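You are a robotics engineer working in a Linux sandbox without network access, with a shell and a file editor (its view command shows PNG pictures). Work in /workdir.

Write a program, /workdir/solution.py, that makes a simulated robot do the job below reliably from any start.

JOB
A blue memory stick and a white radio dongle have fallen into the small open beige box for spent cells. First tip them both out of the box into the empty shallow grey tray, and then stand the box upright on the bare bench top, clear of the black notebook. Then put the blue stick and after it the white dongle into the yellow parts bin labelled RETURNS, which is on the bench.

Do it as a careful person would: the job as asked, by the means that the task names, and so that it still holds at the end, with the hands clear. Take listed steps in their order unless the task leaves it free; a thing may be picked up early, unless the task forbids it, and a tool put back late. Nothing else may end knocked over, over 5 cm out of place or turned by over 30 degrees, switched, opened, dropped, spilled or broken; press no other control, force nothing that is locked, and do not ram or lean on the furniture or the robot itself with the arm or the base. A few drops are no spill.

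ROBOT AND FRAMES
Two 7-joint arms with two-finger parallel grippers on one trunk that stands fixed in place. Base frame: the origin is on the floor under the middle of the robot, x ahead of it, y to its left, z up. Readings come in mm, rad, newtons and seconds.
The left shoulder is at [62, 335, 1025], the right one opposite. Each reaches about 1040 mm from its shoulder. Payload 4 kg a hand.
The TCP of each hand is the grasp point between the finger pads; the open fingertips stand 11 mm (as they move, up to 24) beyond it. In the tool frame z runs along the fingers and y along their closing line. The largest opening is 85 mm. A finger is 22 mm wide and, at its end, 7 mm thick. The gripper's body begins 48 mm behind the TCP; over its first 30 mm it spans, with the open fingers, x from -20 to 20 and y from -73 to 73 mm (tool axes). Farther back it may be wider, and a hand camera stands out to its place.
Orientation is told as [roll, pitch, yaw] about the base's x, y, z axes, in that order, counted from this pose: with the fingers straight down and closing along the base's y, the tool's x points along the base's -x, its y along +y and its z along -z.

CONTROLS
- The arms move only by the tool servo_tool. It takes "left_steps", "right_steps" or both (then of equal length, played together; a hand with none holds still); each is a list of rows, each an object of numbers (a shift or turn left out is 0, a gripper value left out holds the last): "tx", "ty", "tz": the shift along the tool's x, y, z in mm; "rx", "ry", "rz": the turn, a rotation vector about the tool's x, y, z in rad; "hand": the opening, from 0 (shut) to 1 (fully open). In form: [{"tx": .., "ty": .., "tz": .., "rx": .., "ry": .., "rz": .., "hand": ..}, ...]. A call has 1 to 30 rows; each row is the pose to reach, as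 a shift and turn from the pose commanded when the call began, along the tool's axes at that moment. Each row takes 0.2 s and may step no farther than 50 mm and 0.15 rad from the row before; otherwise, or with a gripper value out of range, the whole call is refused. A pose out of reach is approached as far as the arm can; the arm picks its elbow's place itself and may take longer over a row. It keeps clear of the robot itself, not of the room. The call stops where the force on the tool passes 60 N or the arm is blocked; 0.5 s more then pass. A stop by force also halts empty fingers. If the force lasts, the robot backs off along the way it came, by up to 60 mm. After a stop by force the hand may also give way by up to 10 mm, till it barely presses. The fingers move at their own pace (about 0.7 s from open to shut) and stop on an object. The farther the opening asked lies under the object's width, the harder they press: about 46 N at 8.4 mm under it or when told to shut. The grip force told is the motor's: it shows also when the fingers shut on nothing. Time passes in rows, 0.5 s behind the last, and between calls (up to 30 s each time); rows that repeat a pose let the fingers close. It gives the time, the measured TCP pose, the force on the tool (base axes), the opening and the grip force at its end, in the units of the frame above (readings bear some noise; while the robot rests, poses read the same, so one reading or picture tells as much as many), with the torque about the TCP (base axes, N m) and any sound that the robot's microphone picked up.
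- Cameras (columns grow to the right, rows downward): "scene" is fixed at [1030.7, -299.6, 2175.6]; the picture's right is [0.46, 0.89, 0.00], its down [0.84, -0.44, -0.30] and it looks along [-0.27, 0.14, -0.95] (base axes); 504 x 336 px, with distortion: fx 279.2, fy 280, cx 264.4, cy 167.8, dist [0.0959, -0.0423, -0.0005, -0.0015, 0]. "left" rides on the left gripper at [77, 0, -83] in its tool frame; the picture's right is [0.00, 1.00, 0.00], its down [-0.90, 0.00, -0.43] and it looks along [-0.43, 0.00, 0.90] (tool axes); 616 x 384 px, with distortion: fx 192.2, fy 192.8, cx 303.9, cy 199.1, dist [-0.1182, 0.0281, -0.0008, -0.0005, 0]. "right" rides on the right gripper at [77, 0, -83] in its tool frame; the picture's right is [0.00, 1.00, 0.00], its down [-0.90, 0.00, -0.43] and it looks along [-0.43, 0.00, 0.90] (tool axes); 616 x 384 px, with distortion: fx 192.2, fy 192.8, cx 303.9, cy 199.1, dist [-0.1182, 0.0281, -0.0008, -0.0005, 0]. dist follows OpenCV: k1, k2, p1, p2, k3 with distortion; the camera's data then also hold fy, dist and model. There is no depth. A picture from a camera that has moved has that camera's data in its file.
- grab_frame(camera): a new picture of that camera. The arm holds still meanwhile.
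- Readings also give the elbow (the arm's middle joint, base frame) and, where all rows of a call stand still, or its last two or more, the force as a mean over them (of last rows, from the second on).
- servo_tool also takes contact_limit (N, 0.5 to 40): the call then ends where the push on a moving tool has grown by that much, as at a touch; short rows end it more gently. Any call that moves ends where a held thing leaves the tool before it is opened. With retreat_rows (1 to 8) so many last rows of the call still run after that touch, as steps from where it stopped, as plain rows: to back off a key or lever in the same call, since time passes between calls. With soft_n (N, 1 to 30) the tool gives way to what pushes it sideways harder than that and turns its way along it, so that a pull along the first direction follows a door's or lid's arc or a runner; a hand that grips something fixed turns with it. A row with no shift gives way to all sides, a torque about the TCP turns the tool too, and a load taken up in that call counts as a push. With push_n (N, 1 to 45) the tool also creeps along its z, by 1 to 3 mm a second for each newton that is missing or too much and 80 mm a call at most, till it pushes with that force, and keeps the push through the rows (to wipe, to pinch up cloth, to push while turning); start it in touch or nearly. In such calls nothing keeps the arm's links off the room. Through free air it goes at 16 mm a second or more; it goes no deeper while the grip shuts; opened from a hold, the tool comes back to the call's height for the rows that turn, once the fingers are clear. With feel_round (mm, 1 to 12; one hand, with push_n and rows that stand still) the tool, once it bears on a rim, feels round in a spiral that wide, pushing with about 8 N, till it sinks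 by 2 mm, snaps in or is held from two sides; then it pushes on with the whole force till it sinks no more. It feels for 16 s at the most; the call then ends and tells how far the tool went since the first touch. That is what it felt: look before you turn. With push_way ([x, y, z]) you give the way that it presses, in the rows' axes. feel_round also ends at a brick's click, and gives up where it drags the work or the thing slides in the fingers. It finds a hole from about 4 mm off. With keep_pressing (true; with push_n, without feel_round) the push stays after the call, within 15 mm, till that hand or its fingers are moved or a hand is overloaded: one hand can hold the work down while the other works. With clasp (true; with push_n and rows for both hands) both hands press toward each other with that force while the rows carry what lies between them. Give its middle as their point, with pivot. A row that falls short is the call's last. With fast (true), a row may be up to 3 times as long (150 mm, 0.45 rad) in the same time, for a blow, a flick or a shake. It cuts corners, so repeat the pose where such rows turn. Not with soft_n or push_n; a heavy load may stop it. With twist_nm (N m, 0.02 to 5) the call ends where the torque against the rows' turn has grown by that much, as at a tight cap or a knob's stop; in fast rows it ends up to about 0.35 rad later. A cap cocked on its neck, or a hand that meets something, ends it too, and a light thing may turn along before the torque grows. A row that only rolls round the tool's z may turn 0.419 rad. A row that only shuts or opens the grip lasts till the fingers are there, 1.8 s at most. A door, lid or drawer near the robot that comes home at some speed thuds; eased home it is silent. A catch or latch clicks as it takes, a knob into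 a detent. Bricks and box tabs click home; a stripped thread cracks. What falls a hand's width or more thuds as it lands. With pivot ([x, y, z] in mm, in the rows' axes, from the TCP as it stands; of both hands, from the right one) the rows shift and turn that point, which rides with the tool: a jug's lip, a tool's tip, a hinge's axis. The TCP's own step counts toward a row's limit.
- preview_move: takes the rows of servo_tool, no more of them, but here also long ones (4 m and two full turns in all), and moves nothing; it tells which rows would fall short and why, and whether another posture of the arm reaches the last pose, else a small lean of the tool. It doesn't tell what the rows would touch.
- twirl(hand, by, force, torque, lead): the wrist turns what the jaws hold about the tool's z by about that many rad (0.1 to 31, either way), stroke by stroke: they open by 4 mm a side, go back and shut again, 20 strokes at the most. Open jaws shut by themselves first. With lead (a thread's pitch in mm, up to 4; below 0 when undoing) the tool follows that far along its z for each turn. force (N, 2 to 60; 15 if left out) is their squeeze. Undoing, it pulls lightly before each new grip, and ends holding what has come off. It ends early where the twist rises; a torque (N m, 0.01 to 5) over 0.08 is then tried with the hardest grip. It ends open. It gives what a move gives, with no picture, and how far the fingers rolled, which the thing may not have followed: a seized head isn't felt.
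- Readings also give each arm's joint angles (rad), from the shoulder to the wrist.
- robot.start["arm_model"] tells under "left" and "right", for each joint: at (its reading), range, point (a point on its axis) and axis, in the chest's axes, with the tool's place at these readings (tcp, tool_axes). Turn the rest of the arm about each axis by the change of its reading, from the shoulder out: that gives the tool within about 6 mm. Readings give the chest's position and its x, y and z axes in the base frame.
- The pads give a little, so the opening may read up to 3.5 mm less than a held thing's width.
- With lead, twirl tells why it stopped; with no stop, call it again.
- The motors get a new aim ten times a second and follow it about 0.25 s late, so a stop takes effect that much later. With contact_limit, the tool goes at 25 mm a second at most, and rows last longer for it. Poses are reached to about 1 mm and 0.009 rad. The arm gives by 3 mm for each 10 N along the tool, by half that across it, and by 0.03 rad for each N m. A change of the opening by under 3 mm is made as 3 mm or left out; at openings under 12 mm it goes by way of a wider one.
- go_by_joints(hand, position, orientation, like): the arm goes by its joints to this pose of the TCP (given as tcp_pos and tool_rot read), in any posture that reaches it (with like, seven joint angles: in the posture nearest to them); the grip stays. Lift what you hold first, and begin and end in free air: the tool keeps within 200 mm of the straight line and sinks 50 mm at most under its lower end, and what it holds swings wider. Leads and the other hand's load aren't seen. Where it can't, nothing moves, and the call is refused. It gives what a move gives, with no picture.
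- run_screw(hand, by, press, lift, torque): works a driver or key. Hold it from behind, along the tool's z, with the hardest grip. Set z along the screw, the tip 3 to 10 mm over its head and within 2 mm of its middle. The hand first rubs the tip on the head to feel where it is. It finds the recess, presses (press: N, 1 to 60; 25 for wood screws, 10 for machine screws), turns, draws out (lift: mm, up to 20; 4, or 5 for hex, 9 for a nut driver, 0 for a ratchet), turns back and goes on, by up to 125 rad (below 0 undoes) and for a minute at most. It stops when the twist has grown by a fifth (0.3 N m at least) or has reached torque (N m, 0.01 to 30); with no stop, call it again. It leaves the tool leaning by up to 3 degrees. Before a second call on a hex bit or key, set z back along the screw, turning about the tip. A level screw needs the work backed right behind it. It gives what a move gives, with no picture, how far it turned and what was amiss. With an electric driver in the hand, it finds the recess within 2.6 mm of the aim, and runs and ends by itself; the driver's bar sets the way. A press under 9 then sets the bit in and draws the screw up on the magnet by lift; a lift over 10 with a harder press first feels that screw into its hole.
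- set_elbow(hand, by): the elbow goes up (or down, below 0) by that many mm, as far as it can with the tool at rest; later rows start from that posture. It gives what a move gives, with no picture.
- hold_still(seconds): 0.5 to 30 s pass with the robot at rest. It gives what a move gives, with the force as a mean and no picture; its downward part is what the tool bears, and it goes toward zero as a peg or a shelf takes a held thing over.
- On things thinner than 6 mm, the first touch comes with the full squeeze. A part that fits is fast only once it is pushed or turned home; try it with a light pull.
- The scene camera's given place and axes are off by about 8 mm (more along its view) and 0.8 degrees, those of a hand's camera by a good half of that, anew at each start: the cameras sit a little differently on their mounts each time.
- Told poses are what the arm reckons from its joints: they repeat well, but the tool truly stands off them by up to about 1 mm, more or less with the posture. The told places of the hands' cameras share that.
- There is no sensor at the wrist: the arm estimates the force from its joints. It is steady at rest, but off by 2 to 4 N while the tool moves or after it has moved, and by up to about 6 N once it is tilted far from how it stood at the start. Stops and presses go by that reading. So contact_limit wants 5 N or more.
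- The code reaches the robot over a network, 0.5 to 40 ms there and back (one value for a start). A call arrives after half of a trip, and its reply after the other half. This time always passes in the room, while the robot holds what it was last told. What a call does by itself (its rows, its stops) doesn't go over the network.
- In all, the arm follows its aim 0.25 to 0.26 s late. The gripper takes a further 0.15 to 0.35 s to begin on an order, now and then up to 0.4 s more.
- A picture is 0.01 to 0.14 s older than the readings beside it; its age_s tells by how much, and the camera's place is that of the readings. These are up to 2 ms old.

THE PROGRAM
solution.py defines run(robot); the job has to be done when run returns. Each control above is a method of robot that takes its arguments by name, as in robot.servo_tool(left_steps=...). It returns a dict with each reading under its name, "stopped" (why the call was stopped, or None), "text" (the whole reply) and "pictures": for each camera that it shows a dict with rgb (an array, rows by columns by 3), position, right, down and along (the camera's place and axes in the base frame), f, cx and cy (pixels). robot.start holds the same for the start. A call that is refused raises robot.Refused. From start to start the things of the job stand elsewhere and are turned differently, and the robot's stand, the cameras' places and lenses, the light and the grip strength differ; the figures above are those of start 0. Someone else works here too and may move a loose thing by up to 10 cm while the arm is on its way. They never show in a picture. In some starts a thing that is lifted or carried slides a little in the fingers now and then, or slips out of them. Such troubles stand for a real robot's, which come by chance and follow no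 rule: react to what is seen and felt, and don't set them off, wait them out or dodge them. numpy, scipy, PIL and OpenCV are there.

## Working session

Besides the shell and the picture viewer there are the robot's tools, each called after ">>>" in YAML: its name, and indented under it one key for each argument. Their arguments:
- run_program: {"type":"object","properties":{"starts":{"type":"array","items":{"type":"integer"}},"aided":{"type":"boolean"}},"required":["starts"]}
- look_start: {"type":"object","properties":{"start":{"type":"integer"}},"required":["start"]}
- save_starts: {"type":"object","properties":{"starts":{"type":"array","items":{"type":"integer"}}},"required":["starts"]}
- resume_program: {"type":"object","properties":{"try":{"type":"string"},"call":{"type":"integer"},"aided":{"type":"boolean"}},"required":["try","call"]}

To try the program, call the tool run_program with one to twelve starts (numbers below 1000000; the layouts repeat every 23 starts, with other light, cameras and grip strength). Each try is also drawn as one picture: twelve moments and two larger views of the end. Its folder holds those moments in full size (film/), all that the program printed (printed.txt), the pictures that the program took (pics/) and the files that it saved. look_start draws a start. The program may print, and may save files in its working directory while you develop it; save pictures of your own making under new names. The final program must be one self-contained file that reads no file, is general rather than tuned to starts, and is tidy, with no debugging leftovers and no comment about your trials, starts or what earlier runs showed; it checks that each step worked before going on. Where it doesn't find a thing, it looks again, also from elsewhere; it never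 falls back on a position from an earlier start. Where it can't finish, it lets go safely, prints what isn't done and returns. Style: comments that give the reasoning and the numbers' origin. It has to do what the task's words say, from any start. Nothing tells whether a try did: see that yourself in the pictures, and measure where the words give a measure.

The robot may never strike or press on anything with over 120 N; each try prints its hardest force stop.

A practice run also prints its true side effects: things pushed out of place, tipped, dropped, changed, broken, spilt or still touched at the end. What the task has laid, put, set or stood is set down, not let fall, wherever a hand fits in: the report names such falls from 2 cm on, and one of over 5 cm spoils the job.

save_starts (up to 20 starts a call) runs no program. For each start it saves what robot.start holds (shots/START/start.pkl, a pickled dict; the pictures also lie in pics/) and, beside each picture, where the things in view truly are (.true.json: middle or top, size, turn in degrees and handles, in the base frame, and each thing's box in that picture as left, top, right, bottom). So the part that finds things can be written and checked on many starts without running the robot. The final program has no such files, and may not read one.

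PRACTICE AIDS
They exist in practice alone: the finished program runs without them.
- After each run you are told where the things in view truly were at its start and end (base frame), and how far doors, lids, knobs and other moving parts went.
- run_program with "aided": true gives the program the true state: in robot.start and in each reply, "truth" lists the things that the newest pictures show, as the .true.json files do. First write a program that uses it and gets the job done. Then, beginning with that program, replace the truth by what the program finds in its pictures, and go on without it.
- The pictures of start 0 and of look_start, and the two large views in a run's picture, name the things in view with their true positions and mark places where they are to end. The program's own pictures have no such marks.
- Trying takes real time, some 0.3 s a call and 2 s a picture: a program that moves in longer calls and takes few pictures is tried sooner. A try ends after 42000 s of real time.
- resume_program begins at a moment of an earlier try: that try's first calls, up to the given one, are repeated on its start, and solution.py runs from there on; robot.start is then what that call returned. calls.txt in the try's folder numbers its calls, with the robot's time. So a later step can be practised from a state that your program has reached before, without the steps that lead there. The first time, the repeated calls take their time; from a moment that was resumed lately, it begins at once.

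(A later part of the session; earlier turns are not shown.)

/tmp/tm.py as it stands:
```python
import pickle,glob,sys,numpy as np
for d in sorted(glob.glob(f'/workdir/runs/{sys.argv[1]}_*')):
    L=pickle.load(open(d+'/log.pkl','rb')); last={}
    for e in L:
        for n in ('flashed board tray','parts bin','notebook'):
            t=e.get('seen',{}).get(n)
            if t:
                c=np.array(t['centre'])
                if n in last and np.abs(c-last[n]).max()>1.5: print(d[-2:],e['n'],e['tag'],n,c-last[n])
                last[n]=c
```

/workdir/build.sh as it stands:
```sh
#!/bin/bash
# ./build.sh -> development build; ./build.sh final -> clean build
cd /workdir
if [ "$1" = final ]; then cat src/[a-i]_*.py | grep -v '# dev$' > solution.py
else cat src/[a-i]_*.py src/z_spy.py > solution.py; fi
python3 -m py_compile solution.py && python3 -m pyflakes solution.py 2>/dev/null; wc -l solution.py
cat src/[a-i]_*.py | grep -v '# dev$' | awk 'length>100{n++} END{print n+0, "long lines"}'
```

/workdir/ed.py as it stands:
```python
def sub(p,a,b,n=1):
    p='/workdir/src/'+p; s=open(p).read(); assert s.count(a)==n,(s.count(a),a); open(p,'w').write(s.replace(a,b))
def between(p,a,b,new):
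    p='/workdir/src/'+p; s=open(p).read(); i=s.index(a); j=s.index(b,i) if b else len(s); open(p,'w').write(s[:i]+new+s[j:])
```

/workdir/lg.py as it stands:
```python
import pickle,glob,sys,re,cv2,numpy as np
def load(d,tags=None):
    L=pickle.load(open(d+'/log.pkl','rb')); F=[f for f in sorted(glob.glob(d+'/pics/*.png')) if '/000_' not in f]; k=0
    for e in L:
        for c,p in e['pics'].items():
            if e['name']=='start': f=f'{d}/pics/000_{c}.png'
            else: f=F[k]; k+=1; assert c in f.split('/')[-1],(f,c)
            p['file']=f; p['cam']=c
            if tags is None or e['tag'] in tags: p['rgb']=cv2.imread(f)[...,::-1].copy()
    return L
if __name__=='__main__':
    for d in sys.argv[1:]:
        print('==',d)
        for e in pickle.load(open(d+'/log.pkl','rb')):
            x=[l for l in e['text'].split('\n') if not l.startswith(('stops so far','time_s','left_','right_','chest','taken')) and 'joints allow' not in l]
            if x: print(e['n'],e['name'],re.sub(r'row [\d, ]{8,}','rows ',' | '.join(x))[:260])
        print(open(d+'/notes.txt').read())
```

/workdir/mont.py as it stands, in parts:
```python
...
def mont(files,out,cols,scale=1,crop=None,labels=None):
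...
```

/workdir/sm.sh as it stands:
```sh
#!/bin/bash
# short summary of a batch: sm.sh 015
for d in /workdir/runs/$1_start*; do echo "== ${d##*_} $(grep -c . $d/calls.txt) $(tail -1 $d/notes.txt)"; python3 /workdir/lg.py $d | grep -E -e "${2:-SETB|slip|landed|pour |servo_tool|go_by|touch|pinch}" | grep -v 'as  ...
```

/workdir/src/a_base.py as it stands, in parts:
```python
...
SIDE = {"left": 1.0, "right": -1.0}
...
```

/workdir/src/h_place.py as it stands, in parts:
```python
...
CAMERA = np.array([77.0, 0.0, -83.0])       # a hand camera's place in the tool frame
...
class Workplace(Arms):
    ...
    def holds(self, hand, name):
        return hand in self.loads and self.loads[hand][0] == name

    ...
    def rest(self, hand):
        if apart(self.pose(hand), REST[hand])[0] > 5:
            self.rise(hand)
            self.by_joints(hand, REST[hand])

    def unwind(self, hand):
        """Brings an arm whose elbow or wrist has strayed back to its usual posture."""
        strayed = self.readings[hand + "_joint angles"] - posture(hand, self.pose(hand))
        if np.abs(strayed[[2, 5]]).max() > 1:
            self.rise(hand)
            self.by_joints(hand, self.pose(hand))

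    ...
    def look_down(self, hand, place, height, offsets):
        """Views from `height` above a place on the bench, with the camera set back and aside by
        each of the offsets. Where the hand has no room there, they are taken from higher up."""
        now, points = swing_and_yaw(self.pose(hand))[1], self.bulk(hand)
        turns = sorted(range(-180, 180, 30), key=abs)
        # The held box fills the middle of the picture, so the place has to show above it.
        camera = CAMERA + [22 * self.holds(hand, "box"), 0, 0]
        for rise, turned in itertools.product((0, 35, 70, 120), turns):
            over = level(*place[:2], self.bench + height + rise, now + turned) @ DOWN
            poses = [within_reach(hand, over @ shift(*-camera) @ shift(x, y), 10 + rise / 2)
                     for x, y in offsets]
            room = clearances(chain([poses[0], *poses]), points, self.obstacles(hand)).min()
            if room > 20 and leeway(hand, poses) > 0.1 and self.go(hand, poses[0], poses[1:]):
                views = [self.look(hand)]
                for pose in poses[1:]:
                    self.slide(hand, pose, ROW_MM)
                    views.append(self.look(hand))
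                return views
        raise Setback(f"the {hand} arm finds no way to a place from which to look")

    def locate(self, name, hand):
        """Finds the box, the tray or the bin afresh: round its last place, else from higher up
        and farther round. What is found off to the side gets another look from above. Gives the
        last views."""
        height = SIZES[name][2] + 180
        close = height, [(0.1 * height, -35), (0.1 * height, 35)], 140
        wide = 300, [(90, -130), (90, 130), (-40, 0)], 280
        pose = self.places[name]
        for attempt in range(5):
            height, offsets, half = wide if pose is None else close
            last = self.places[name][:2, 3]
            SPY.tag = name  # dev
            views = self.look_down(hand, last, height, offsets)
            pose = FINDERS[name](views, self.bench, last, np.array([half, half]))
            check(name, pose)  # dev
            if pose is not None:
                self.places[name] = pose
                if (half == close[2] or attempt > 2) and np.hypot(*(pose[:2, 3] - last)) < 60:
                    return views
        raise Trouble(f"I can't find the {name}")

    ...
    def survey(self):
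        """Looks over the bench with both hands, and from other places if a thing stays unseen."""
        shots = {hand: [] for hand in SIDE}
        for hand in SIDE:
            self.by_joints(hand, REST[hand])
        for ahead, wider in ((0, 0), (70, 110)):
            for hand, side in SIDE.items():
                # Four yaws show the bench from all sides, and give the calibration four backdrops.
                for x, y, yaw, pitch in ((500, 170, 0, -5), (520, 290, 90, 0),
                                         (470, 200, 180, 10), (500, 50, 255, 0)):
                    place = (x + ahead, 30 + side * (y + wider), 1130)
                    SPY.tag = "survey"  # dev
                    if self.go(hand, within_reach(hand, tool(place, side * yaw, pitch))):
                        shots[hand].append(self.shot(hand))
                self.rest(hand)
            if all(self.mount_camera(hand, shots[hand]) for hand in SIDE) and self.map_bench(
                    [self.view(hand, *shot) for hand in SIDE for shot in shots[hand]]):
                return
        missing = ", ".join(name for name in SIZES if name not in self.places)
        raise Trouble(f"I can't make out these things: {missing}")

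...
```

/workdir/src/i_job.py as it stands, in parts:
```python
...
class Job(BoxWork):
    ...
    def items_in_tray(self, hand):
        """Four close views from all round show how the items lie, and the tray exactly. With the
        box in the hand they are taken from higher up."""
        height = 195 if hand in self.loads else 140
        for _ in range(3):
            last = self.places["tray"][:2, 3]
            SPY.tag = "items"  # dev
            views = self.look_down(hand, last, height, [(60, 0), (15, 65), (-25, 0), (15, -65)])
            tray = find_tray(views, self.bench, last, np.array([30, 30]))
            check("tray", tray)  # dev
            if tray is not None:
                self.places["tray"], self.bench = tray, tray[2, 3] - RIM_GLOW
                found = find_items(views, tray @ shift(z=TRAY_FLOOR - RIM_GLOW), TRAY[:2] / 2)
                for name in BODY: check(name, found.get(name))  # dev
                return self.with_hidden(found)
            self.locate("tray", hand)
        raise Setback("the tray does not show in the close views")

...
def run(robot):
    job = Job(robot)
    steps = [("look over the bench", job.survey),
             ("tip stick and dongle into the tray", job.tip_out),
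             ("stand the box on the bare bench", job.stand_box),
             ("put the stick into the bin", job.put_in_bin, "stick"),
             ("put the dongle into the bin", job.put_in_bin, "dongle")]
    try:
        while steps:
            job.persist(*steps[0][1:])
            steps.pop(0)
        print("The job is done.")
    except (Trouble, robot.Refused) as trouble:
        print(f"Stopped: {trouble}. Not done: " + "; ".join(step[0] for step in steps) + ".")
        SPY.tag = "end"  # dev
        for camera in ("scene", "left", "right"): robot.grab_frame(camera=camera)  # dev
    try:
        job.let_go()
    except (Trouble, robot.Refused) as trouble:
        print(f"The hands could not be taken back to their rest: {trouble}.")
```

```bash
cd /workdir && python3 /tmp/tm.py 022; python3 lg.py runs/022_start71 | head -50 | cut -c1-200; ls runs/022_start71/pics | tail -32 | tr '\n' ' '; cat src/g_items.py
```

```text
71 46 tray flashed board tray [-16. -22.   0.]
== runs/022_start71
80 servo_tool stopped in row 20 (left hand): the force on the tool changed by as much as was asked; the commanded pose now lies on the row's line, as far along as the tool got
149 servo_tool stopped in row 20 (right hand): the force on the tool changed by as much as was asked; the commanded pose now lies on the row's line, as far along as the tool got
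186 servo_tool stopped in row 20 (right hand): the force on the tool changed by as much as was asked; the commanded pose now lies on the row's line, as far along as the tool got
[28] mount left 0.63
[28] mount right 0.54
[28] see tray [-0.7, -0.11, 2.24] -0.26
[28] see bin [-0.74, -0.87, 1.24] 0.32
[28] see box [-0.49, -0.04, -0.93] -0.11
[28] see notebook [7.51, -0.04, 1.24] 0.0
[33] see box [-0.45, -1.59, -0.44] 0.05
[33] plans left 103 21.37
[33] plans right 65 32.17
[39] grasp left -50 0
[40] pre 0.62 6.43
[44] held 0.87 2.98 [-1.65, -0.98, -1.11] 0.21
[49] see tray [-2.17, 0.24, 1.97] 0.24
[49] binfit 75767.0 2.45 1.36
[50] held 0.9 28.04 [0.38, -1.23, 0.08] -0.56
[50] plans left 35 38.41
[52] pour 160.0 -24 24.76 [0.0, 0.0] 0.51
[53] held 0.75 4.79 [0.43, -0.9, -1.68] 2.46
[55] held 0.85 0.89 [-0.06, -1.0, -0.23] 1.54
[57] held 0.87 0.41 [0.04, -0.75, -0.02] 1.44
[59] held 0.86 0.02 [0.5, 0.11, 0.17] 1.39
[61] held 0.84 0.7 [0.36, -0.29, 0.26] 0.97
[63] held 0.87 0.18 [0.37, -0.07, -0.14] 1.34
[73] see tray [1.0, -0.79, 2.18] 0.28
[73] stick strength 0.56
[73] dongle strength 0.49
[73] see stick [-0.12, -1.7, -0.04] slope/roll [0.0, -0.0] [923.0, 931.0]
[73] see dongle [0.84, -0.61, 0.75] slope/roll [0.0, 0.0] [914.0, 923.0]
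[73] landed stick [1.25, -0.67, 15.72] 24.56
[73] landed dongle [1.25, -9.28, 7.51] 3.45
[74] held 0.72 2.0 [0.96, -1.19, 1.96] 4.9
[76] upright -30 90.0
[78] spot [505.51, 345.96, 911.18] 90.0 563
[79] held 0.81 8.13 [-0.33, 0.75, -3.06] -2.42
[80] down True -1.75
[89] see box [0.53, -2.05, -0.19] -0.15
[96] see bin [-0.48, -1.22, 1.18] 0.2
[106] see tray [-0.79, 0.57, 0.46] 0.23
[106] stick strength 0.56
[106] dongle strength 0.29
[106] see stick [-1.47, -0.5, -0.79] slope/roll [-0.0, -0.0] [923.0, 931.0]
[106] see dongle [3.85, 0.75, 13.71] slope/roll [-40.0, -29.0] [914.0, 923.0]
[109] pinch dongle 0 9.55 5.62 42.82 29.82
[112] closed 26.32 26.0 0.1
[113] closed 22.82 23.2 0.1
[114] closed 19.32 19.2 0.1
157_right.json 157_right.png 159_right.json 159_right.png 161_right.json 161_right.png 163_right.json 163_right.png 175_right.json 175_right.png 184_right.json 184_right.png 186_right.json 186_right.png 189_right.json 189_right.png 191_right.json 191_right.png 197_right.json 197_right.png 199_right.json 199_right.png 201_right.json 201_right.png 203_right.json 203_right.png 215_right.json 215_right.png 224_right.json 224_right.png 226_right.json 226_right.png 

# ---------------------------------------------------------------------------------------------
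# Finding the stick and the dongle. They may lie flat, on edge, or aslant on something.
# ---------------------------------------------------------------------------------------------
# The faces of a block by its `corners`, each anticlockwise from outside; the -x face comes first.
FACES = np.array([[0, 1, 3, 2], [4, 6, 7, 5], [0, 4, 5, 1],
                  [2, 3, 7, 6], [0, 2, 6, 4], [1, 5, 7, 3]])


def plug_corners(name, end=1):
    return corners(PLUG[name], (end * (BODY[name][0] + PLUG[name][0]) / 2, 0, 0))


def disc(width):
    return cv2.getStructuringElement(cv2.MORPH_ELLIPSE, (width, width))


def blueness(view):
    """Blue's excess over the other colours, in units of the room's brightness. The room is
    mostly grey, so its median colour gives the white balance."""
    pixels = view.rgb[view.clear > 0] + 8
    usual = np.median(pixels / pixels[:, 1:2], 0) * np.median(pixels[:, 1])
    red, green, blue = ((cv2.GaussianBlur(view.rgb, None, 0.6) + 8) / usual).transpose(2, 0, 1)
    return np.clip(blue - 1.15 * np.maximum(red, green), 0, 0.6)


def paleness(view):
    """The weakest of the three colours: high on white, low on grey, blue and yellow alike."""
    return cv2.GaussianBlur(view.rgb, None, 0.6).min(2) + 8


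def whiteness(view, near):
    """The excess of paleness over the ground round a place, in units of the ground's. What is
    wider than 30 mm, as glare is, counts as ground."""
    points, pale = grid(near, 35, 1.5).reshape(-1, 3), paleness(view)
    if view.sees(points).sum() < 200:
        return 0 * pale
    width = int(30 * view.focal[0] / np.linalg.norm(near - view.pose[:3, 3])) | 1
    broad = cv2.morphologyEx(cv2.GaussianBlur(pale, None, 2), cv2.MORPH_OPEN, disc(width))
    usual, top = np.percentile(view.read(pale, points)[view.sees(points)], [55, 96]).tolist()
    return np.clip(np.minimum(pale, top) / np.maximum(broad, usual) - 1.05, 0, 2)


def face_sums(view, running, shapes, faces):
    """The sums of an image over each face that is turned to the camera. `running` holds the
    image's running sums along its rows, so a walk round a face's edges adds up its inside."""
    starts = view.project(shapes)[:, faces]
    sides = np.roll(starts, -1, 2) - starts
    places = starts[..., None, :] + sides[..., None, :] * (np.arange(12)[:, None] + 0.5) / 12
    places = np.clip(places - [0.5, 0], 0, np.subtract(running.shape[1::-1], 1))
    values = sample(running, places.reshape(len(shapes), -1, 2)).reshape(*places.shape[:-1], -1)
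    facing = ((starts + sides / 2)[..., 0] * sides[..., 1]).sum(2) < 0
    return -(values.mean(3) * sides[..., 1:]).sum(2) * facing[..., None]


def fit_item(name, views, images, weights, near, ground):
    """The pose at which an item's faces, each with a level of its own, best explain the images
    of its colour, and how strongly it shows there. `weights` is 0 where it may be hidden."""
    running = []
    for view, image, weight in zip(views, images, weights):
        layers = cv2.GaussianBlur(np.dstack([image * weight, weight]).astype(np.float32), None, 0.6)
        rows = np.cumsum(layers, 1)
        # Counted from the item's own column, the sums stay small and smooth round it.
        running.append(rows - rows[:, [int(np.clip(view.project(near)[0], 0, rows.shape[1] - 1))]])
    shape = np.vstack([corners(BODY[name] - 0.6), plug_corners(name)])  # less its rounded edges
    faces = FACES if name == "stick" else np.vstack([FACES, FACES[1:] + 8])

    def placed(x):
        """x holds shifts along x and y, the lowest corner's height, and yaw, slope and roll."""
        axes = Rotation.from_euler("ZYX", x[:, 3:], degrees=True).as_matrix()
        points = shape @ axes.transpose(0, 2, 1)
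        middle = np.c_[near[:2] + x[:, :2], ground + 0.3 + x[:, 2] - points[:, :8, 2].min(1)]
        return points + middle[:, None], axes, middle

    def sums(x):
        points = placed(x)[0]
        return np.array([face_sums(v, r, points, faces) for v, r in zip(views, running)]).T

    def cost(x):
        colour, area = np.maximum(sums(x.T), 0)
        # Most often an item rests on a face; that decides where the pictures hardly do.
        lean, lift = np.hypot(x[4], wrap(x[5], 90)), np.maximum(np.abs(x[2]) - 1, 0)
        doubt = 0.02 * np.tanh(lean / 10) + 0.02 * np.tanh(lift / 3)
        return -(np.minimum(colour, 2 * area) ** 2 / (area + 15)).sum((0, 2)) * (1 - doubt)

    resting = [[(-1.5, 1.5), (-2, 2), (roll - 2, roll + 2)] for roll in (0, 90)]
    aslant = [[(-1.5, 15), (-40, 40), (roll - 50, roll + 50)] for roll in (0, 90)]
    headings = [(-10, 190)] if name == "stick" else [(-10, 190), (170, 370)]
    fits = [optimize.differential_evolution(
        cost, [(-22, 22), (-22, 22), lifts, yaws, slopes, rolls], popsize=10, maxiter=80, tol=5e-4,
        recombination=0.9, seed=0, polish=False, vectorized=True, updating="deferred")
        for yaws in headings for lifts, slopes, rolls in resting + aslant]
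    best = min(fits, key=lambda fit: fit.fun).x[None]
    _, axes, middle = placed(best)
    colour, area = sums(best)[:, :6].sum((1, 2, 3))
    return frame(middle[0], axes[0]), colour / (area + 50)


def strongest_patch(views, images, plane, allowed):
    """Where most of the images, redrawn on a plane of 1.5 mm cells, show a bright patch that is
    between 4 and 30 mm wide."""
    drawn = []
    for view, image in zip(views, images):
        wide = cv2.morphologyEx(view.read(image, plane), cv2.MORPH_OPEN, np.ones((3, 3)))
        patches = cv2.morphologyEx(wide, cv2.MORPH_TOPHAT, disc(21)) * view.sees(plane)
        drawn.append(cv2.GaussianBlur(patches, None, 6))
    votes = np.sqrt(np.maximum(drawn, 0)).sum(0) * allowed
    return plane[np.unravel_index(np.argmax(votes), votes.shape)]


def find_items(views, area, half):
    """The poses, by name, of the items within `half` of `area`, a frame on the ground."""
    local = grid([0, 0, 8], np.add(half, 30), 1.5)
    plane, allowed = apply(area, local), (np.abs(local[..., :2]) <= half).all(-1)
    views = [view for view in copy.deepcopy(views) if view.sees(plane)[allowed].any()]
    if not views:
        return {}
    found, blues = {}, [blueness(view) for view in views]

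    # Either item may lie under the other, so the other's colour tells nothing about it.
    near = strongest_patch(views, blues, plane, allowed)
    weights = [view.clear * ((whiteness(view, near) < 0.3) | (blue > 0.05))
               for view, blue in zip(views, blues)]
    stick, strength = fit_item("stick", views, blues, weights, near, area[2, 3])
    dbg("stick strength", strength)  # dev
    if strength > 0.08:         # about 0.55 on the stick, 0.2 on its edge, 0 without it
        found["stick"] = stick
        for view, end in itertools.product(views, (-1, 1)):
            view.hide(apply(stick, plug_corners("stick", end)), 1)      # its plug shines white

    pales = [np.log(paleness(view)) for view in views]
    pales = [np.maximum(pale, np.median(view.read(pale, plane)[allowed & view.sees(plane)]))
             for view, pale in zip(views, pales)]
    near = strongest_patch(views, pales, plane, allowed)
    whites = [whiteness(view, near) for view in views]
    weights = [view.clear * (blue < 0.1) for view, blue in zip(views, blues)]
    dongle, strength = fit_item("dongle", views, whites, weights, near, area[2, 3])
    dbg("dongle strength", strength)  # dev
    if strength > 0.25:
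        found["dongle"] = dongle
    return found
```

```bash
cd /workdir && for r in 017 018 019 020 021; do python3 /tmp/tm.py $r; done; python3 - <<'E'
import pickle, numpy as np
from dev import *
L=pickle.load(open('runs/022_start71/log.pkl','rb'))
for e in L:
    if 42<=e['n']<=50 and e.get('state'):
        s=e['state']; b=e['seen'].get('spent cell box',{}); t=e['seen'].get('flashed board tray',{})
        print(e['n'],e['name'][:8],s['time_s'],np.array(s['left_tcp_pos']),np.degrees(s['left_tool_rot']),s['left_force'],b.get('centre'),b.get('tilt'),b.get('foot_top_z'),t.get('centre'),t.get('yaw'))
E
```

```text
49 5  flashed board tray [14. -5.  0.]
49 5  flashed board tray [-2.  7.  0.]
58 46 tray flashed board tray [-8. -7.  0.]
80 135 items flashed board tray [2. 1. 0.]
42 servo_to 101.8 [515.5 149.  961.2] [  0.11 -50.02  -0.17] [-1.7, -1.2, 2.4] [534.0, 149.0, 953.0] 0 [923.0, 983.0] [560.0, -24.0, 917.0] 140.0
43 servo_to 103.1 [516.5 147.9 992.7] [  0.11 -50.13   0.29] [-1.4, 1.4, 1.6] [535.0, 149.0, 985.0] 0 [955.0, 1015.0] [560.0, -24.0, 917.0] 140.0
44 grab_fra 103.1 [516.5 147.9 992.7] [  0.11 -50.13   0.29] [-1.4, 1.4, 1.6] [535.0, 149.0, 985.0] 0 [955.0, 1015.0] [560.0, -24.0, 917.0] 140.0
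46 servo_to 106.5 [ 591.8  -27.3 1021.8] [-0.17  0.11  0.29] [-1.2, -0.1, -1.1] [585.0, -26.0, 981.0] 52 [926.0, 1036.0] [544.0, -46.0, 917.0] 135.0
47 grab_fra 106.5 [ 591.8  -27.3 1021.8] [-0.17  0.11  0.29] [-1.2, -0.1, -1.1] [585.0, -26.0, 981.0] 52 [926.0, 1036.0] [544.0, -46.0, 917.0] 135.0
48 servo_to 107.6 [ 622.8   21.8 1022.6] [ 0.   -0.17  0.29] [-0.3, 1.0, 0.4] [617.0, 23.0, 980.0] 50 [926.0, 1034.0] [544.0, -46.0, 917.0] 135.0
49 grab_fra 107.6 [ 622.8   21.8 1022.6] [ 0.   -0.17  0.29] [-0.3, 1.0, 0.4] [617.0, 23.0, 980.0] 50 [926.0, 1034.0] [544.0, -46.0, 917.0] 135.0
50 grab_fra 107.6 [ 622.8   21.8 1022.6] [ 0.   -0.17  0.29] [-0.3, 1.0, 0.4] [617.0, 23.0, 980.0] 50 [926.0, 1034.0] [544.0, -46.0, 917.0] 135.0
```

```bash
cd /workdir && grep -H "slip box" runs/0*/notes.txt | cut -c1-150; echo; grep -H -E "held [0-9.]+ ([6-9]\.|[1-9][0-9])" runs/01[5-9]*/notes.txt runs/02*/notes.txt | cut -c6-100
```

```text
runs/013_start35/notes.txt:[78] slip box [601.9, 316.77, 1024.81] 45.16 50.5
runs/015_start44/notes.txt:[78] slip box [552.79, 374.54, 1014.25] 37.22 59.2
runs/015_start45/notes.txt:[79] slip box [535.99, 318.92, 1024.46] 33.09 60.8
runs/016_start52/notes.txt:[48] slip box [509.49, 81.22, 964.74] 22.78 61.2
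runs/019_start54/notes.txt:[78] slip box [463.85, 396.63, 945.43] 0.13 61.2
runs/021_start71/notes.txt:[83] slip box [508.87, 244.53, 948.14] 0.41 60.8

015_start41/notes.txt:[80] held 0.63 6.76 [0.42, 0.06, 2.1] -0.6
015_start44/notes.txt:[52] held 0.68 44.33 [-1.66, -0.4, -1.5] 9.07
015_start44/notes.txt:[55] held 0.63 7.65 [1.05, -5.89, -6.27] 5.49
016_start47/notes.txt:[76] held 0.7 9.01 [-0.83, 0.61, -0.92] 1.74
016_start48/notes.txt:[85] held 0.59 30.82 [-2.07, 0.48, 4.55] 0.74
016_start54/notes.txt:[139] held 0.77 7.05 [-0.49, -0.03, 0.86] -0.47
016_start55/notes.txt:[55] held 0.72 8.82 [-1.03, 1.09, -0.91] 1.55
019_start52/notes.txt:[53] held 0.66 15.9 [-0.67, -3.4, -1.81] 4.86
019_start52/notes.txt:[74] held 0.63 11.56 [0.15, -1.49, -2.28] 1.95
019_start54/notes.txt:[44] held 0.7 24.0 [-1.62, 0.35, 1.72] 0.78
019_start54/notes.txt:[74] held 0.56 12.57 [-0.46, 0.56, -11.03] 6.66
019_start54/notes.txt:[104] held 0.58 8.0 [0.94, 3.22, -1.89] -3.44
019_start58/notes.txt:[50] held 0.81 20.98 [4.0, 0.29, 2.41] -5.67
019_start61/notes.txt:[50] held 0.85 6.09 [2.59, 0.45, 1.6] -3.79
020_start64/notes.txt:[80] held 0.66 6.53 [0.54, 0.17, 5.79] -8.02
020_start66/notes.txt:[74] held 0.69 7.38 [0.83, 0.39, -0.83] 1.45
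020_start66/notes.txt:[80] held 0.57 6.38 [-0.41, -0.96, -0.62] -2.61
020_start71/notes.txt:[77] held 0.84 9.54 [1.18, -0.6, 0.48] -1.38
020_start72/notes.txt:[80] held 0.7 10.18 [0.25, 0.56, -3.06] -3.28
020_start74/notes.txt:[80] held 0.52 37.89 [2.87, -7.31, 9.37] -15.09
021_start72/notes.txt:[80] held 0.76 39.57 [-1.29, -0.38, -0.52] 0.96
021_start76/notes.txt:[44] held 0.66 29.49 [-0.88, 0.39, 1.62] 1.31
021_start83/notes.txt:[74] held 0.76 7.22 [0.58, -0.65, -2.79] 3.66
022_start71/notes.txt:[50] held 0.9 28.04 [0.38, -1.23, 0.08] -0.56
022_start71/notes.txt:[79] held 0.81 8.13 [-0.33, 0.75, -3.06] -2.42
```

```bash
cd /workdir && python3 lg.py runs/021_start76 | sed -n '12,50p' | cut -c1-160; grep -h "strength" runs/019*/notes.txt runs/02*/notes.txt | awk -F'[][]' '$2<80' | awk '{printf "%s%s ", substr($2,1,1), $4}'
```

```text
[33] plans left 44 39.65
[33] plans right 41 47.05
[39] grasp left -46 0
[40] pre 0.61 3.13
[44] held 0.66 29.49 [-0.88, 0.39, 1.62] 1.31
[49] see tray [-6.98, -0.35, -9.49] -1.8
[49] binfit 72209.0 0.6 0.24
[50] held 0.82 1.75 [1.49, 0.02, 0.99] -1.77
[50] plans left 46 51.65
[52] pour 70.0 -24 36.8 [0.0, 0.0] 0.03
[53] held 0.81 5.35 [0.39, -0.32, -2.08] -0.02
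[55] held 0.88 0.17 [0.48, -0.26, -1.58] -0.21
[57] held 0.92 0.41 [0.19, -0.26, -0.12] -0.16
[59] held 0.91 1.0 [-0.16, -0.1, -0.57] -0.33
[61] held 0.92 0.73 [0.29, 0.05, -0.62] -0.69
[63] held 0.91 0.6 [-0.37, -0.35, 0.24] -0.68
[73] see tray [-0.81, -0.81, 2.12] -0.02
[73] stick strength 0.55
[73] dongle strength 0.01
[73] see stick [-0.12, -0.47, 0.35] slope/roll [-0.0, -0.0] [914.0, 922.0]
[73] SEE dongle none [519.0, 37.0, 918.0]
[73] landed stick [-5.97, -7.35, 7.93] 27.49
[73] SETBACK stick and dongle are not both in the tray
[74] held 0.67 2.02 [0.27, 0.94, 1.17] -1.14
[79] see tray [-1.18, -1.2, 2.51] -0.41
[79] binfit 681.0 1.57 0.77
[80] held 0.62 1.9 [0.09, 0.94, 0.54] -0.41
[80] plans left 30 56.76
[82] pour 100.0 24 65.41 [0.0, 0.0] 0.48
[83] held 0.83 2.04 [-1.0, -0.9, -1.92] 1.03
[85] held 0.87 1.88 [-0.76, -1.32, -1.94] 1.36
[87] held 0.88 1.71 [-0.93, -2.07, -1.21] 0.68
[89] held 0.88 1.3 [-0.2, -1.39, 0.36] 1.03
[91] held 0.86 1.21 [-0.01, -1.45, -0.14] 0.96
[93] held 0.85 1.25 [-0.67, -1.69, -0.41] 0.66
[103] see tray [-0.04, -0.92, 1.71] -0.01
[103] stick strength 0.55
[103] dongle strength 0.54
[103] see stick [0.33, -0.49, 0.2] slope/roll [0.0, 0.0] [914.0, 922.0]
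s0.56 d0.65 s0.15 d0.72 s0.53 d0.58 s0.55 d0.54 s0.56 d0.61 s0.54 d0.6 s0.57 d0.73 s0.54 d0.6 s0.55 d0.69 s0.55 d0.7 s0.55 d0.64 s0.55 d0.7 s0.55 d0.55 s0.56 d0.7 s0.56 d0.71 s0.55 d0.03 s0.55 d0.55 s0.56 d0.59 s0.55 d0.85 s0.56 d0.75 s0.55 d0.02 s0.56 d0.88 s0.55 d0.78 s0.56 d0.0 s0.55 d0.01 s0.56 d0.68 s0.56 d0.65 s0.56 d0.63 s0.56 d0.77 s0.57 d0.13 s0.56 d0.84 s0.56 d0.71 s0.56 d0.49 
```

```bash
cd /workdir && grep -H -B1 -A3 -E "dongle strength 0\.(0|1)" runs/019*/notes.txt runs/02*/notes.txt | grep -E "\[[4-9][0-9]\].*(dongle|stick)" | grep -v landed | cut -c6-130; cat lg.py; cat mont.py
```

```text
020_start68/notes.txt-[74] stick strength 0.55
020_start68/notes.txt:[74] dongle strength 0.03
020_start68/notes.txt-[74] see stick [-0.24, 0.3, -0.5] slope/roll [-0.0, 0.0] [923.0, 931.0]
020_start68/notes.txt-[74] SEE dongle none [489.0, -28.0, 918.0]
020_start74/notes.txt-[73] stick strength 0.55
020_start74/notes.txt:[73] dongle strength 0.02
020_start74/notes.txt-[73] see stick [-0.48, 0.39, 0.37] slope/roll [0.0, 0.0] [923.0, 931.0]
020_start74/notes.txt-[73] SEE dongle none [569.0, -29.0, 918.0]
021_start75/notes.txt-[73] stick strength 0.56
021_start75/notes.txt:[73] dongle strength 0.0
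021_start75/notes.txt-[73] see stick [0.21, -0.33, 0.95] slope/roll [0.0, -0.0] [923.0, 931.0]
021_start75/notes.txt-[73] SEE dongle none [514.0, -36.0, 918.0]
021_start76/notes.txt-[73] stick strength 0.55
021_start76/notes.txt:[73] dongle strength 0.01
021_start76/notes.txt-[73] see stick [-0.12, -0.47, 0.35] slope/roll [-0.0, -0.0] [914.0, 922.0]
021_start76/notes.txt-[73] SEE dongle none [519.0, 37.0, 918.0]
021_start82/notes.txt-[74] stick strength 0.57
021_start82/notes.txt:[74] dongle strength 0.13
021_start82/notes.txt-[74] see stick [0.34, 0.59, 1.03] slope/roll [-0.0, 0.0] [923.0, 931.0]
021_start82/notes.txt-[74] SEE dongle none [474.0, -41.0, 918.0]
import pickle,glob,sys,re,cv2,numpy as np
def load(d,tags=None):
    L=pickle.load(open(d+'/log.pkl','rb')); F=[f for f in sorted(glob.glob(d+'/pics/*.png')) if '/000_' not in f]; k=0
    for e in L:
        for c,p in e['pics'].items():
            if e['name']=='start': f=f'{d}/pics/000_{c}.png'
            else: f=F[k]; k+=1; assert c in f.split('/')[-1],(f,c)
            p['file']=f; p['cam']=c
            if tags is None or e['tag'] in tags: p['rgb']=cv2.imread(f)[...,::-1].copy()
    return L
if __name__=='__main__':
    for d in sys.argv[1:]:
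        print('==',d)
        for e in pickle.load(open(d+'/log.pkl','rb')):
            x=[l for l in e['text'].split('\n') if not l.startswith(('stops so far','time_s','left_','right_','chest','taken')) and 'joints allow' not in l]
            if x: print(e['n'],e['name'],re.sub(r'row [\d, ]{8,}','rows ',' | '.join(x))[:260])
        print(open(d+'/notes.txt').read())
import cv2,sys,numpy as np
def mont(files,out,cols,scale=1,crop=None,labels=None):
    ims=[]
    for i,f in enumerate(files):
        im=cv2.imread(f) if isinstance(f,str) else f.copy()
        if crop: im=im[crop[1]:crop[3],crop[0]:crop[2]]
        im=cv2.resize(im,None,fx=scale,fy=scale,interpolation=cv2.INTER_CUBIC if scale>1 else cv2.INTER_AREA)
        if labels: cv2.putText(im,str(labels[i]),(4,16),0,0.55,(0,255,255),1,cv2.LINE_AA)
        ims.append(im)
    h=max(i.shape[0] for i in ims);w=max(i.shape[1] for i in ims)
    rows=(len(ims)+cols-1)//cols
    M=np.zeros((rows*h,cols*w,3),np.uint8)
    for i,im in enumerate(ims): M[i//cols*h:i//cols*h+im.shape[0],i%cols*w:i%cols*w+im.shape[1]]=im
    cv2.imwrite(out,M)
```

```bash
cd /workdir && python3 - <<'E'
import lg,mont
L=lg.load('runs/021_start76',tags=[])
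F=[e['pics']['left']['file'] for e in L if e['tag']=='items' and 'left' in e['pics'] and e['n']<=73]
mont.mont(F,'m1.png',2,1.3)
print(F)
E
```

```text
['runs/021_start76/pics/082_left.png', 'runs/021_start76/pics/085_left.png', 'runs/021_start76/pics/087_left.png', 'runs/021_start76/pics/089_left.png']
```

View /workdir/m1.png

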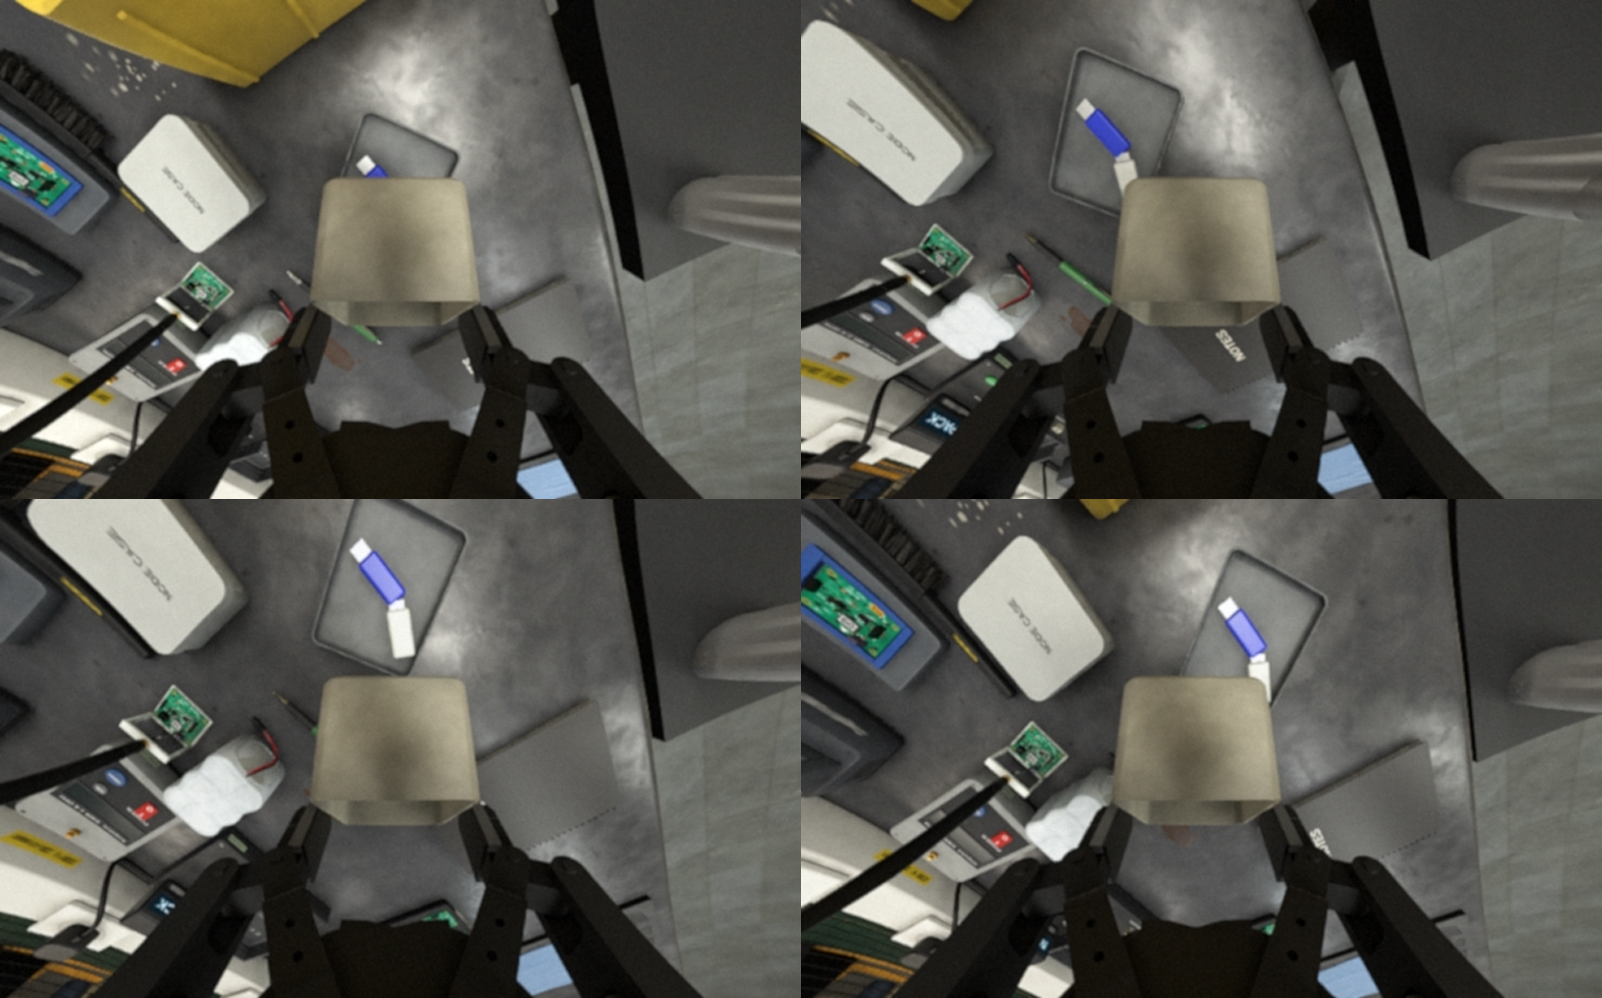

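```bash
cd /workdir && python3 - <<'E'
from ed import *
sub('i_job.py','''        """Four close views from all round show how the items lie, and the tray exactly. With the
        box in the hand they are taken from higher up."""
        height = 195 if hand in self.loads else 140
''','''        """Four close views from all round show how the items lie, and the tray exactly. With the
        box in the hand they are taken from higher up, and look past it at each half of the tray."""
        height, offsets = 140, [(60, 0), (15, 65), (-25, 0), (15, -65)]
        if hand in self.loads:
            height, offsets = 195, [(30, 0), (0, 70), (-25, 0), (0, -70)]
''')
sub('i_job.py','''self.look_down(hand, last, height, [(60, 0), (15, 65), (-25, 0), (15, -65)])''','''self.look_down(hand, last, height, offsets)''')
sub('h_place.py','''        # The held box fills the middle of the picture, so the place has to show above it.
        camera = CAMERA + [22 * self.holds(hand, "box"), 0, 0]
''','''        # The held box fills the middle of the picture, so the place has to show above it. And the
        # box is to pass over the tray's rim even if it slides down as far as the pads allow, 45 mm.
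        camera = CAMERA + np.multiply([25, 0, 15], self.holds(hand, "box"))
''')
sub('i_job.py','''                for hand in SIDE:
                    if hand in self.loads:
                        self.unwind(hand)
                    else:
                        self.rest(hand)
''','''            for hand in SIDE:
                # Where the robot finds no way for that, the next try begins from where it is.
                with contextlib.suppress(self.robot.Refused):
                    if hand in self.loads:
                        self.unwind(hand)
                    else:
                        self.rest(hand)
''')
E
./build.sh
```

```text
1784 solution.py
0 long lines
```

>>> run_program:
  starts: [77,76,71]
  aided: true

```text
start 77: the program ran to its end; ended at 308 s after 183 calls; force stops 0; side effects: none; picture: runs/023_start77/film.png
truly, at the start (base frame, mm): spent cell box middle [480.0, 200.0, 953.0], turned 0.0 degrees; flashed board tray middle [425.0, -103.0, 917.0], turned -49.0 degrees; bench top top [630.0, -90.0, 910.0], turned -90.0 degrees; parts bin middle [441.0, -365.0, 972.0], turned 143.0 degrees; radio dongle middle [476.0, 200.0, 939.0], turned -90.0 degrees; notebook middle [490.0, 210.0, 916.0], turned -90.0 degrees; case lid middle [645.0, -150.0, 945.0], turned -90.0 degrees; field case middle [645.0, -150.0, 927.0], turned -90.0 degrees; pen middle [630.0, 30.0, 915.0], turned -78.0 degrees
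truly, at the end (base frame, mm): spent cell box middle [449.0, 395.0, 940.0], turned -90.0 degrees; flashed board tray middle [425.0, -103.0, 917.0], turned -49.0 degrees; bench top top [630.0, -90.0, 910.0], turned -90.0 degrees; memory stick middle [490.0, -351.0, 918.0], turned -61.0 degrees; parts bin middle [441.0, -365.0, 972.0], turned 143.0 degrees; radio dongle middle [443.0, -313.0, 918.0], turned -152.0 degrees; microfibre cloth middle [563.0, 658.0, 921.0], its own corners [[453.0, 751.0, 922.0], [468.0, 554.0, 921.0], [666.0, 568.0, 921.0], [651.0, 765.0, 921.0]], 100% lying open; soldering iron middle [670.0, -571.0, 949.0], turned -90.0 degrees; iron rest middle [670.0, -588.0, 937.0], turned -90.0 degrees; mug middle [750.0, 590.0, 967.0], turned 110.0 degrees; radio board middle [682.0, 442.0, 918.0], turned -88.0 degrees; iron cord middle [732.0, -506.0, 917.0]; blank board tray middle [710.0, 405.0, 917.0], turned -90.0 degrees; radio board middle [682.0, 368.0, 918.0], turned -93.0 degrees; radio board middle [739.0, 442.0, 918.0], turned -89.0 degrees
truly, parts that move: flash button slides from 0 (shut) to 2 (open) mm: -0 at the start, -0 to -0 on the way, -0 at the end; sweep button slides from 0 (shut) to 2 (open) mm: -0 at the start, -0 to -0 on the way, -0 at the end; analyser switch turns from -12 (shut) to 12 (open) degrees: -12 at the start, -12 to -12 on the way, -12 at the end
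The job is done.

start 76: the program ran to its end; ended at 343 s after 194 calls; force stops 0; side effects: none; picture: runs/023_start76/film.png
truly, at the start (base frame, mm): spent cell box middle [480.0, 250.0, 953.0], turned 0.0 degrees; flashed board tray middle [511.0, 2.0, 917.0], turned -145.0 degrees; bench top top [630.0, -40.0, 910.0], turned -90.0 degrees; memory stick middle [478.0, 250.0, 931.0], turned -90.0 degrees; parts bin middle [446.0, -203.0, 972.0], turned -94.0 degrees; radio dongle middle [476.0, 250.0, 939.0], turned -90.0 degrees; notebook middle [490.0, 260.0, 916.0], turned -90.0 degrees; case lid middle [645.0, -100.0, 945.0], turned -90.0 degrees; field case middle [645.0, -100.0, 927.0], turned -90.0 degrees; pen middle [630.0, 80.0, 915.0], turned -78.0 degrees
truly, at the end (base frame, mm): spent cell box middle [484.0, 442.0, 940.0], turned 90.0 degrees; flashed board tray middle [511.0, 2.0, 917.0], turned -145.0 degrees; bench top top [630.0, -40.0, 910.0], turned -90.0 degrees; memory stick middle [456.0, -228.0, 918.0], turned -44.0 degrees; parts bin middle [446.0, -203.0, 972.0], turned -94.0 degrees; radio dongle middle [375.0, -173.0, 918.0], turned 118.0 degrees; microfibre cloth middle [563.0, 708.0, 921.0], its own corners [[453.0, 801.0, 922.0], [468.0, 604.0, 921.0], [666.0, 618.0, 921.0], [651.0, 815.0, 921.0]], 100% lying open; soldering iron middle [670.0, -521.0, 949.0], turned -90.0 degrees; iron rest middle [670.0, -538.0, 937.0], turned -90.0 degrees; radio board middle [682.0, 492.0, 918.0], turned -88.0 degrees; mug middle [750.0, 640.0, 967.0], turned 110.0 degrees; radio board middle [682.0, 418.0, 918.0], turned -93.0 degrees; blank board tray middle [710.0, 455.0, 917.0], turned -90.0 degrees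; radio board middle [739.0, 492.0, 918.0], turned -89.0 degrees; iron cord middle [732.0, -456.0, 917.0]; notebook middle [490.0, 260.0, 916.0], turned -90.0 degrees
truly, parts that move: flash button slides from 0 (shut) to 2 (open) mm: -0 at the start, -0 to -0 on the way, -0 at the end; start button slides from 0 (shut) to 2 (open) mm: -0 at the start, -0 to -0 on the way, -0 at the end; sweep button slides from 0 (shut) to 2 (open) mm: -0 at the start, -0 to -0 on the way, -0 at the end; analyser switch turns from -12 (shut) to 12 (open) degrees: -12 at the start, -12 to -12 on the way, -12 at the end
Setback: the dongle slipped out of the fingers.
The job is done.

start 71: the program ran to its end; ended at 360 s after 214 calls; force stops 0; side effects: none; picture: runs/023_start71/film.png
truly, at the start (base frame, mm): spent cell box middle [530.0, 150.0, 953.0], turned 0.0 degrees; flashed board tray middle [560.0, -24.0, 917.0], turned 140.0 degrees; bench top top [680.0, -140.0, 910.0], turned -90.0 degrees; parts bin middle [553.0, -261.0, 972.0], turned 3.0 degrees; radio dongle middle [526.0, 150.0, 939.0], turned -90.0 degrees; notebook middle [540.0, 160.0, 916.0], turned -90.0 degrees
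truly, at the end (base frame, mm): spent cell box middle [504.0, 350.0, 940.0], turned -90.0 degrees; flashed board tray middle [561.0, -24.0, 917.0], turned 140.0 degrees; bench top top [680.0, -140.0, 910.0], turned -90.0 degrees; memory stick middle [592.0, -236.0, 918.0], turned 28.0 degrees; parts bin middle [553.0, -261.0, 972.0], turned 3.0 degrees; radio dongle middle [495.0, -218.0, 918.0], turned 3.0 degrees; microfibre cloth middle [613.0, 608.0, 921.0], its own corners [[503.0, 701.0, 922.0], [518.0, 504.0, 921.0], [716.0, 518.0, 921.0], [701.0, 715.0, 921.0]], 100% lying open; soldering iron middle [720.0, -621.0, 949.0], turned -90.0 degrees; iron rest middle [720.0, -638.0, 937.0], turned -90.0 degrees; iron cord middle [782.0, -556.0, 917.0]; mug middle [800.0, 540.0, 967.0], turned 110.0 degrees
truly, parts that move: laptop enter key slides from 0 (shut) to 2 (open) mm: -0 at the start, -0 to -0 on the way, -0 at the end; laptop backspace key slides from 0 (shut) to 2 (open) mm: -0 at the start, -0 to -0 on the way, -0 at the end; laptop delete key slides from 0 (shut) to 2 (open) mm: -0 at the start, -0 to -0 on the way, -0 at the end; flash button slides from 0 (shut) to 2 (open) mm: -0 at the start, -0 to -0 on the way, -0 at the end; start button slides from 0 (shut) to 2 (open) mm: -0 at the start, -0 to -0 on the way, -0 at the end; analyser switch turns from -12 (shut) to 12 (open) degrees: -12 at the start, -12 to -12 on the way, -12 at the end; sweep button slides from 0 (shut) to 2 (open) mm: -0 at the start, -0 to -0 on the way, -0 at the end; top bench drawer slides from 0 (shut) to 380 (open) mm: 0 at the start, 0 to 0 on the way, 0 at the end
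Setback: the box slipped out of the fingers.
Setback: the dongle slipped out of the fingers.
The job is done.
```

```bash
cd /workdir && ./sm.sh 023 "SETB|slip|sag|raised|pour |landed|servo_tool|set_el"; cat > /tmp/el.py <<'E'
import pickle, numpy as np, glob, sys
for d in sorted(glob.glob(f'/workdir/runs/{sys.argv[1]}_*')):
    L=pickle.load(open(d+'/log.pkl','rb')); out=[]
    for h in('left','right'):
        E=[(e['state'][h+'_elbow'][2],e['state'][h+'_joint angles'][2],e['state'][h+'_joint angles'][5],e['n'],e['tag']) for e in L if e.get('state')]
        lo=min(E); j=max(E,key=lambda x:abs(x[1])); w=min(E,key=lambda x:x[2])
        out.append(f"{h[0]}: low {lo[0]:.0f}@{lo[3]} j3 {j[1]:.2f}@{j[3]} j6 {w[2]:.2f}@{w[3]}")
    print(d[-3:],' | '.join(out), sum(e['name']=='set_elbow' for e in L))
E
python3 /tmp/el.py 023
```

```text
== start71 214 cpu 56
98 servo_tool stopped in row 9 (left hand): the held thing left the tool; the commanded pose is now the measured one
190 servo_tool heard: thud | stopped in row 30 (right hand): the held thing left the tool; the commanded pose is now the measured one
[60] pour 140.0 38 0.31 [0.0, 0.0] 0.52
[65] sag 44.54 [-0.279, 0.78, -0.843, 1.682, -0.915, 0.41, 1.061]
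[66] raised 2.24 0.81 0.11 time_s: 128.3
[90] landed stick [19.14, 15.9, 7.75] -19.45
[90] landed dongle [2.71, 2.43, 6.21] -14.36
[98] slip box [504.15, 347.04, 946.62] 0.22 58.9
[98] SETBACK the box slipped out of the fingers
[190] slip dongle [535.94, -229.54, 1063.01] 12.2 15.6
[190] SETBACK the dongle slipped out of the fingers
== start76 194 cpu 57
170 servo_tool heard: thud | stopped in row 7 (right hand): the held thing left the tool; the commanded pose is now the measured one
[60] sag 29.18 [-0.007, 0.651, -0.871, 1.216, 0.246, 1.187, 1.827]
[61] raised 5.28 1.28 0.14 time_s: 119.9
[63] pour 70.0 -24 35.43 [0.0, 0.0] 0.05
[69] sag 46.32 [-0.394, 0.836, -0.799, 1.758, -0.942, 0.784, 2.599]
[70] raised 1.42 0.3 0.0 time_s: 132.8
[90] landed stick [16.47, -35.06, 8.14] -12.84
[90] landed dongle [-0.9, -5.7, 7.59] 22.73
[170] slip dongle [383.0, -179.76, 1065.04] 13.68 15.2
[170] SETBACK the dongle slipped out of the fingers
== start77 183 cpu 49
[60] pour 130.0 38 -1.1 [0.0, 0.0] 0.32
[64] sag 26.04 [0.047, 0.649, -0.719, 1.723, -0.801, 0.449, 0.752]
[65] raised 4.04 0.37 0.0 time_s: 124.6
[89] landed stick [16.59, -9.37, 9.33] -0.63
[89] landed dongle [-6.32, 14.19, 8.89] 8.15
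t71 l: low 1284@52 j3 -0.84@65 j6 0.41@65 | r: low 1284@147 j3 -0.53@17 j6 0.80@158 1
t76 l: low 1275@53 j3 1.06@0 j6 0.28@42 | r: low 1256@156 j3 -0.62@152 j6 1.19@118 2
t77 l: low 1282@52 j3 -0.72@63 j6 0.45@63 | r: low 1377@26 j3 -0.51@17 j6 0.88@138 1
```

```bash
cd /workdir && python3 - <<'E'
from ed import *
sub('i_job.py','''    except (Trouble, robot.Refused) as trouble:
        print(f"Stopped''','''    except Exception as trouble:    # whatever it was, the hands must not be left holding things
        _tb.print_exc()  # dev
        print(f"Stopped''')
E
./build.sh
```

```text
1785 solution.py
0 long lines
```

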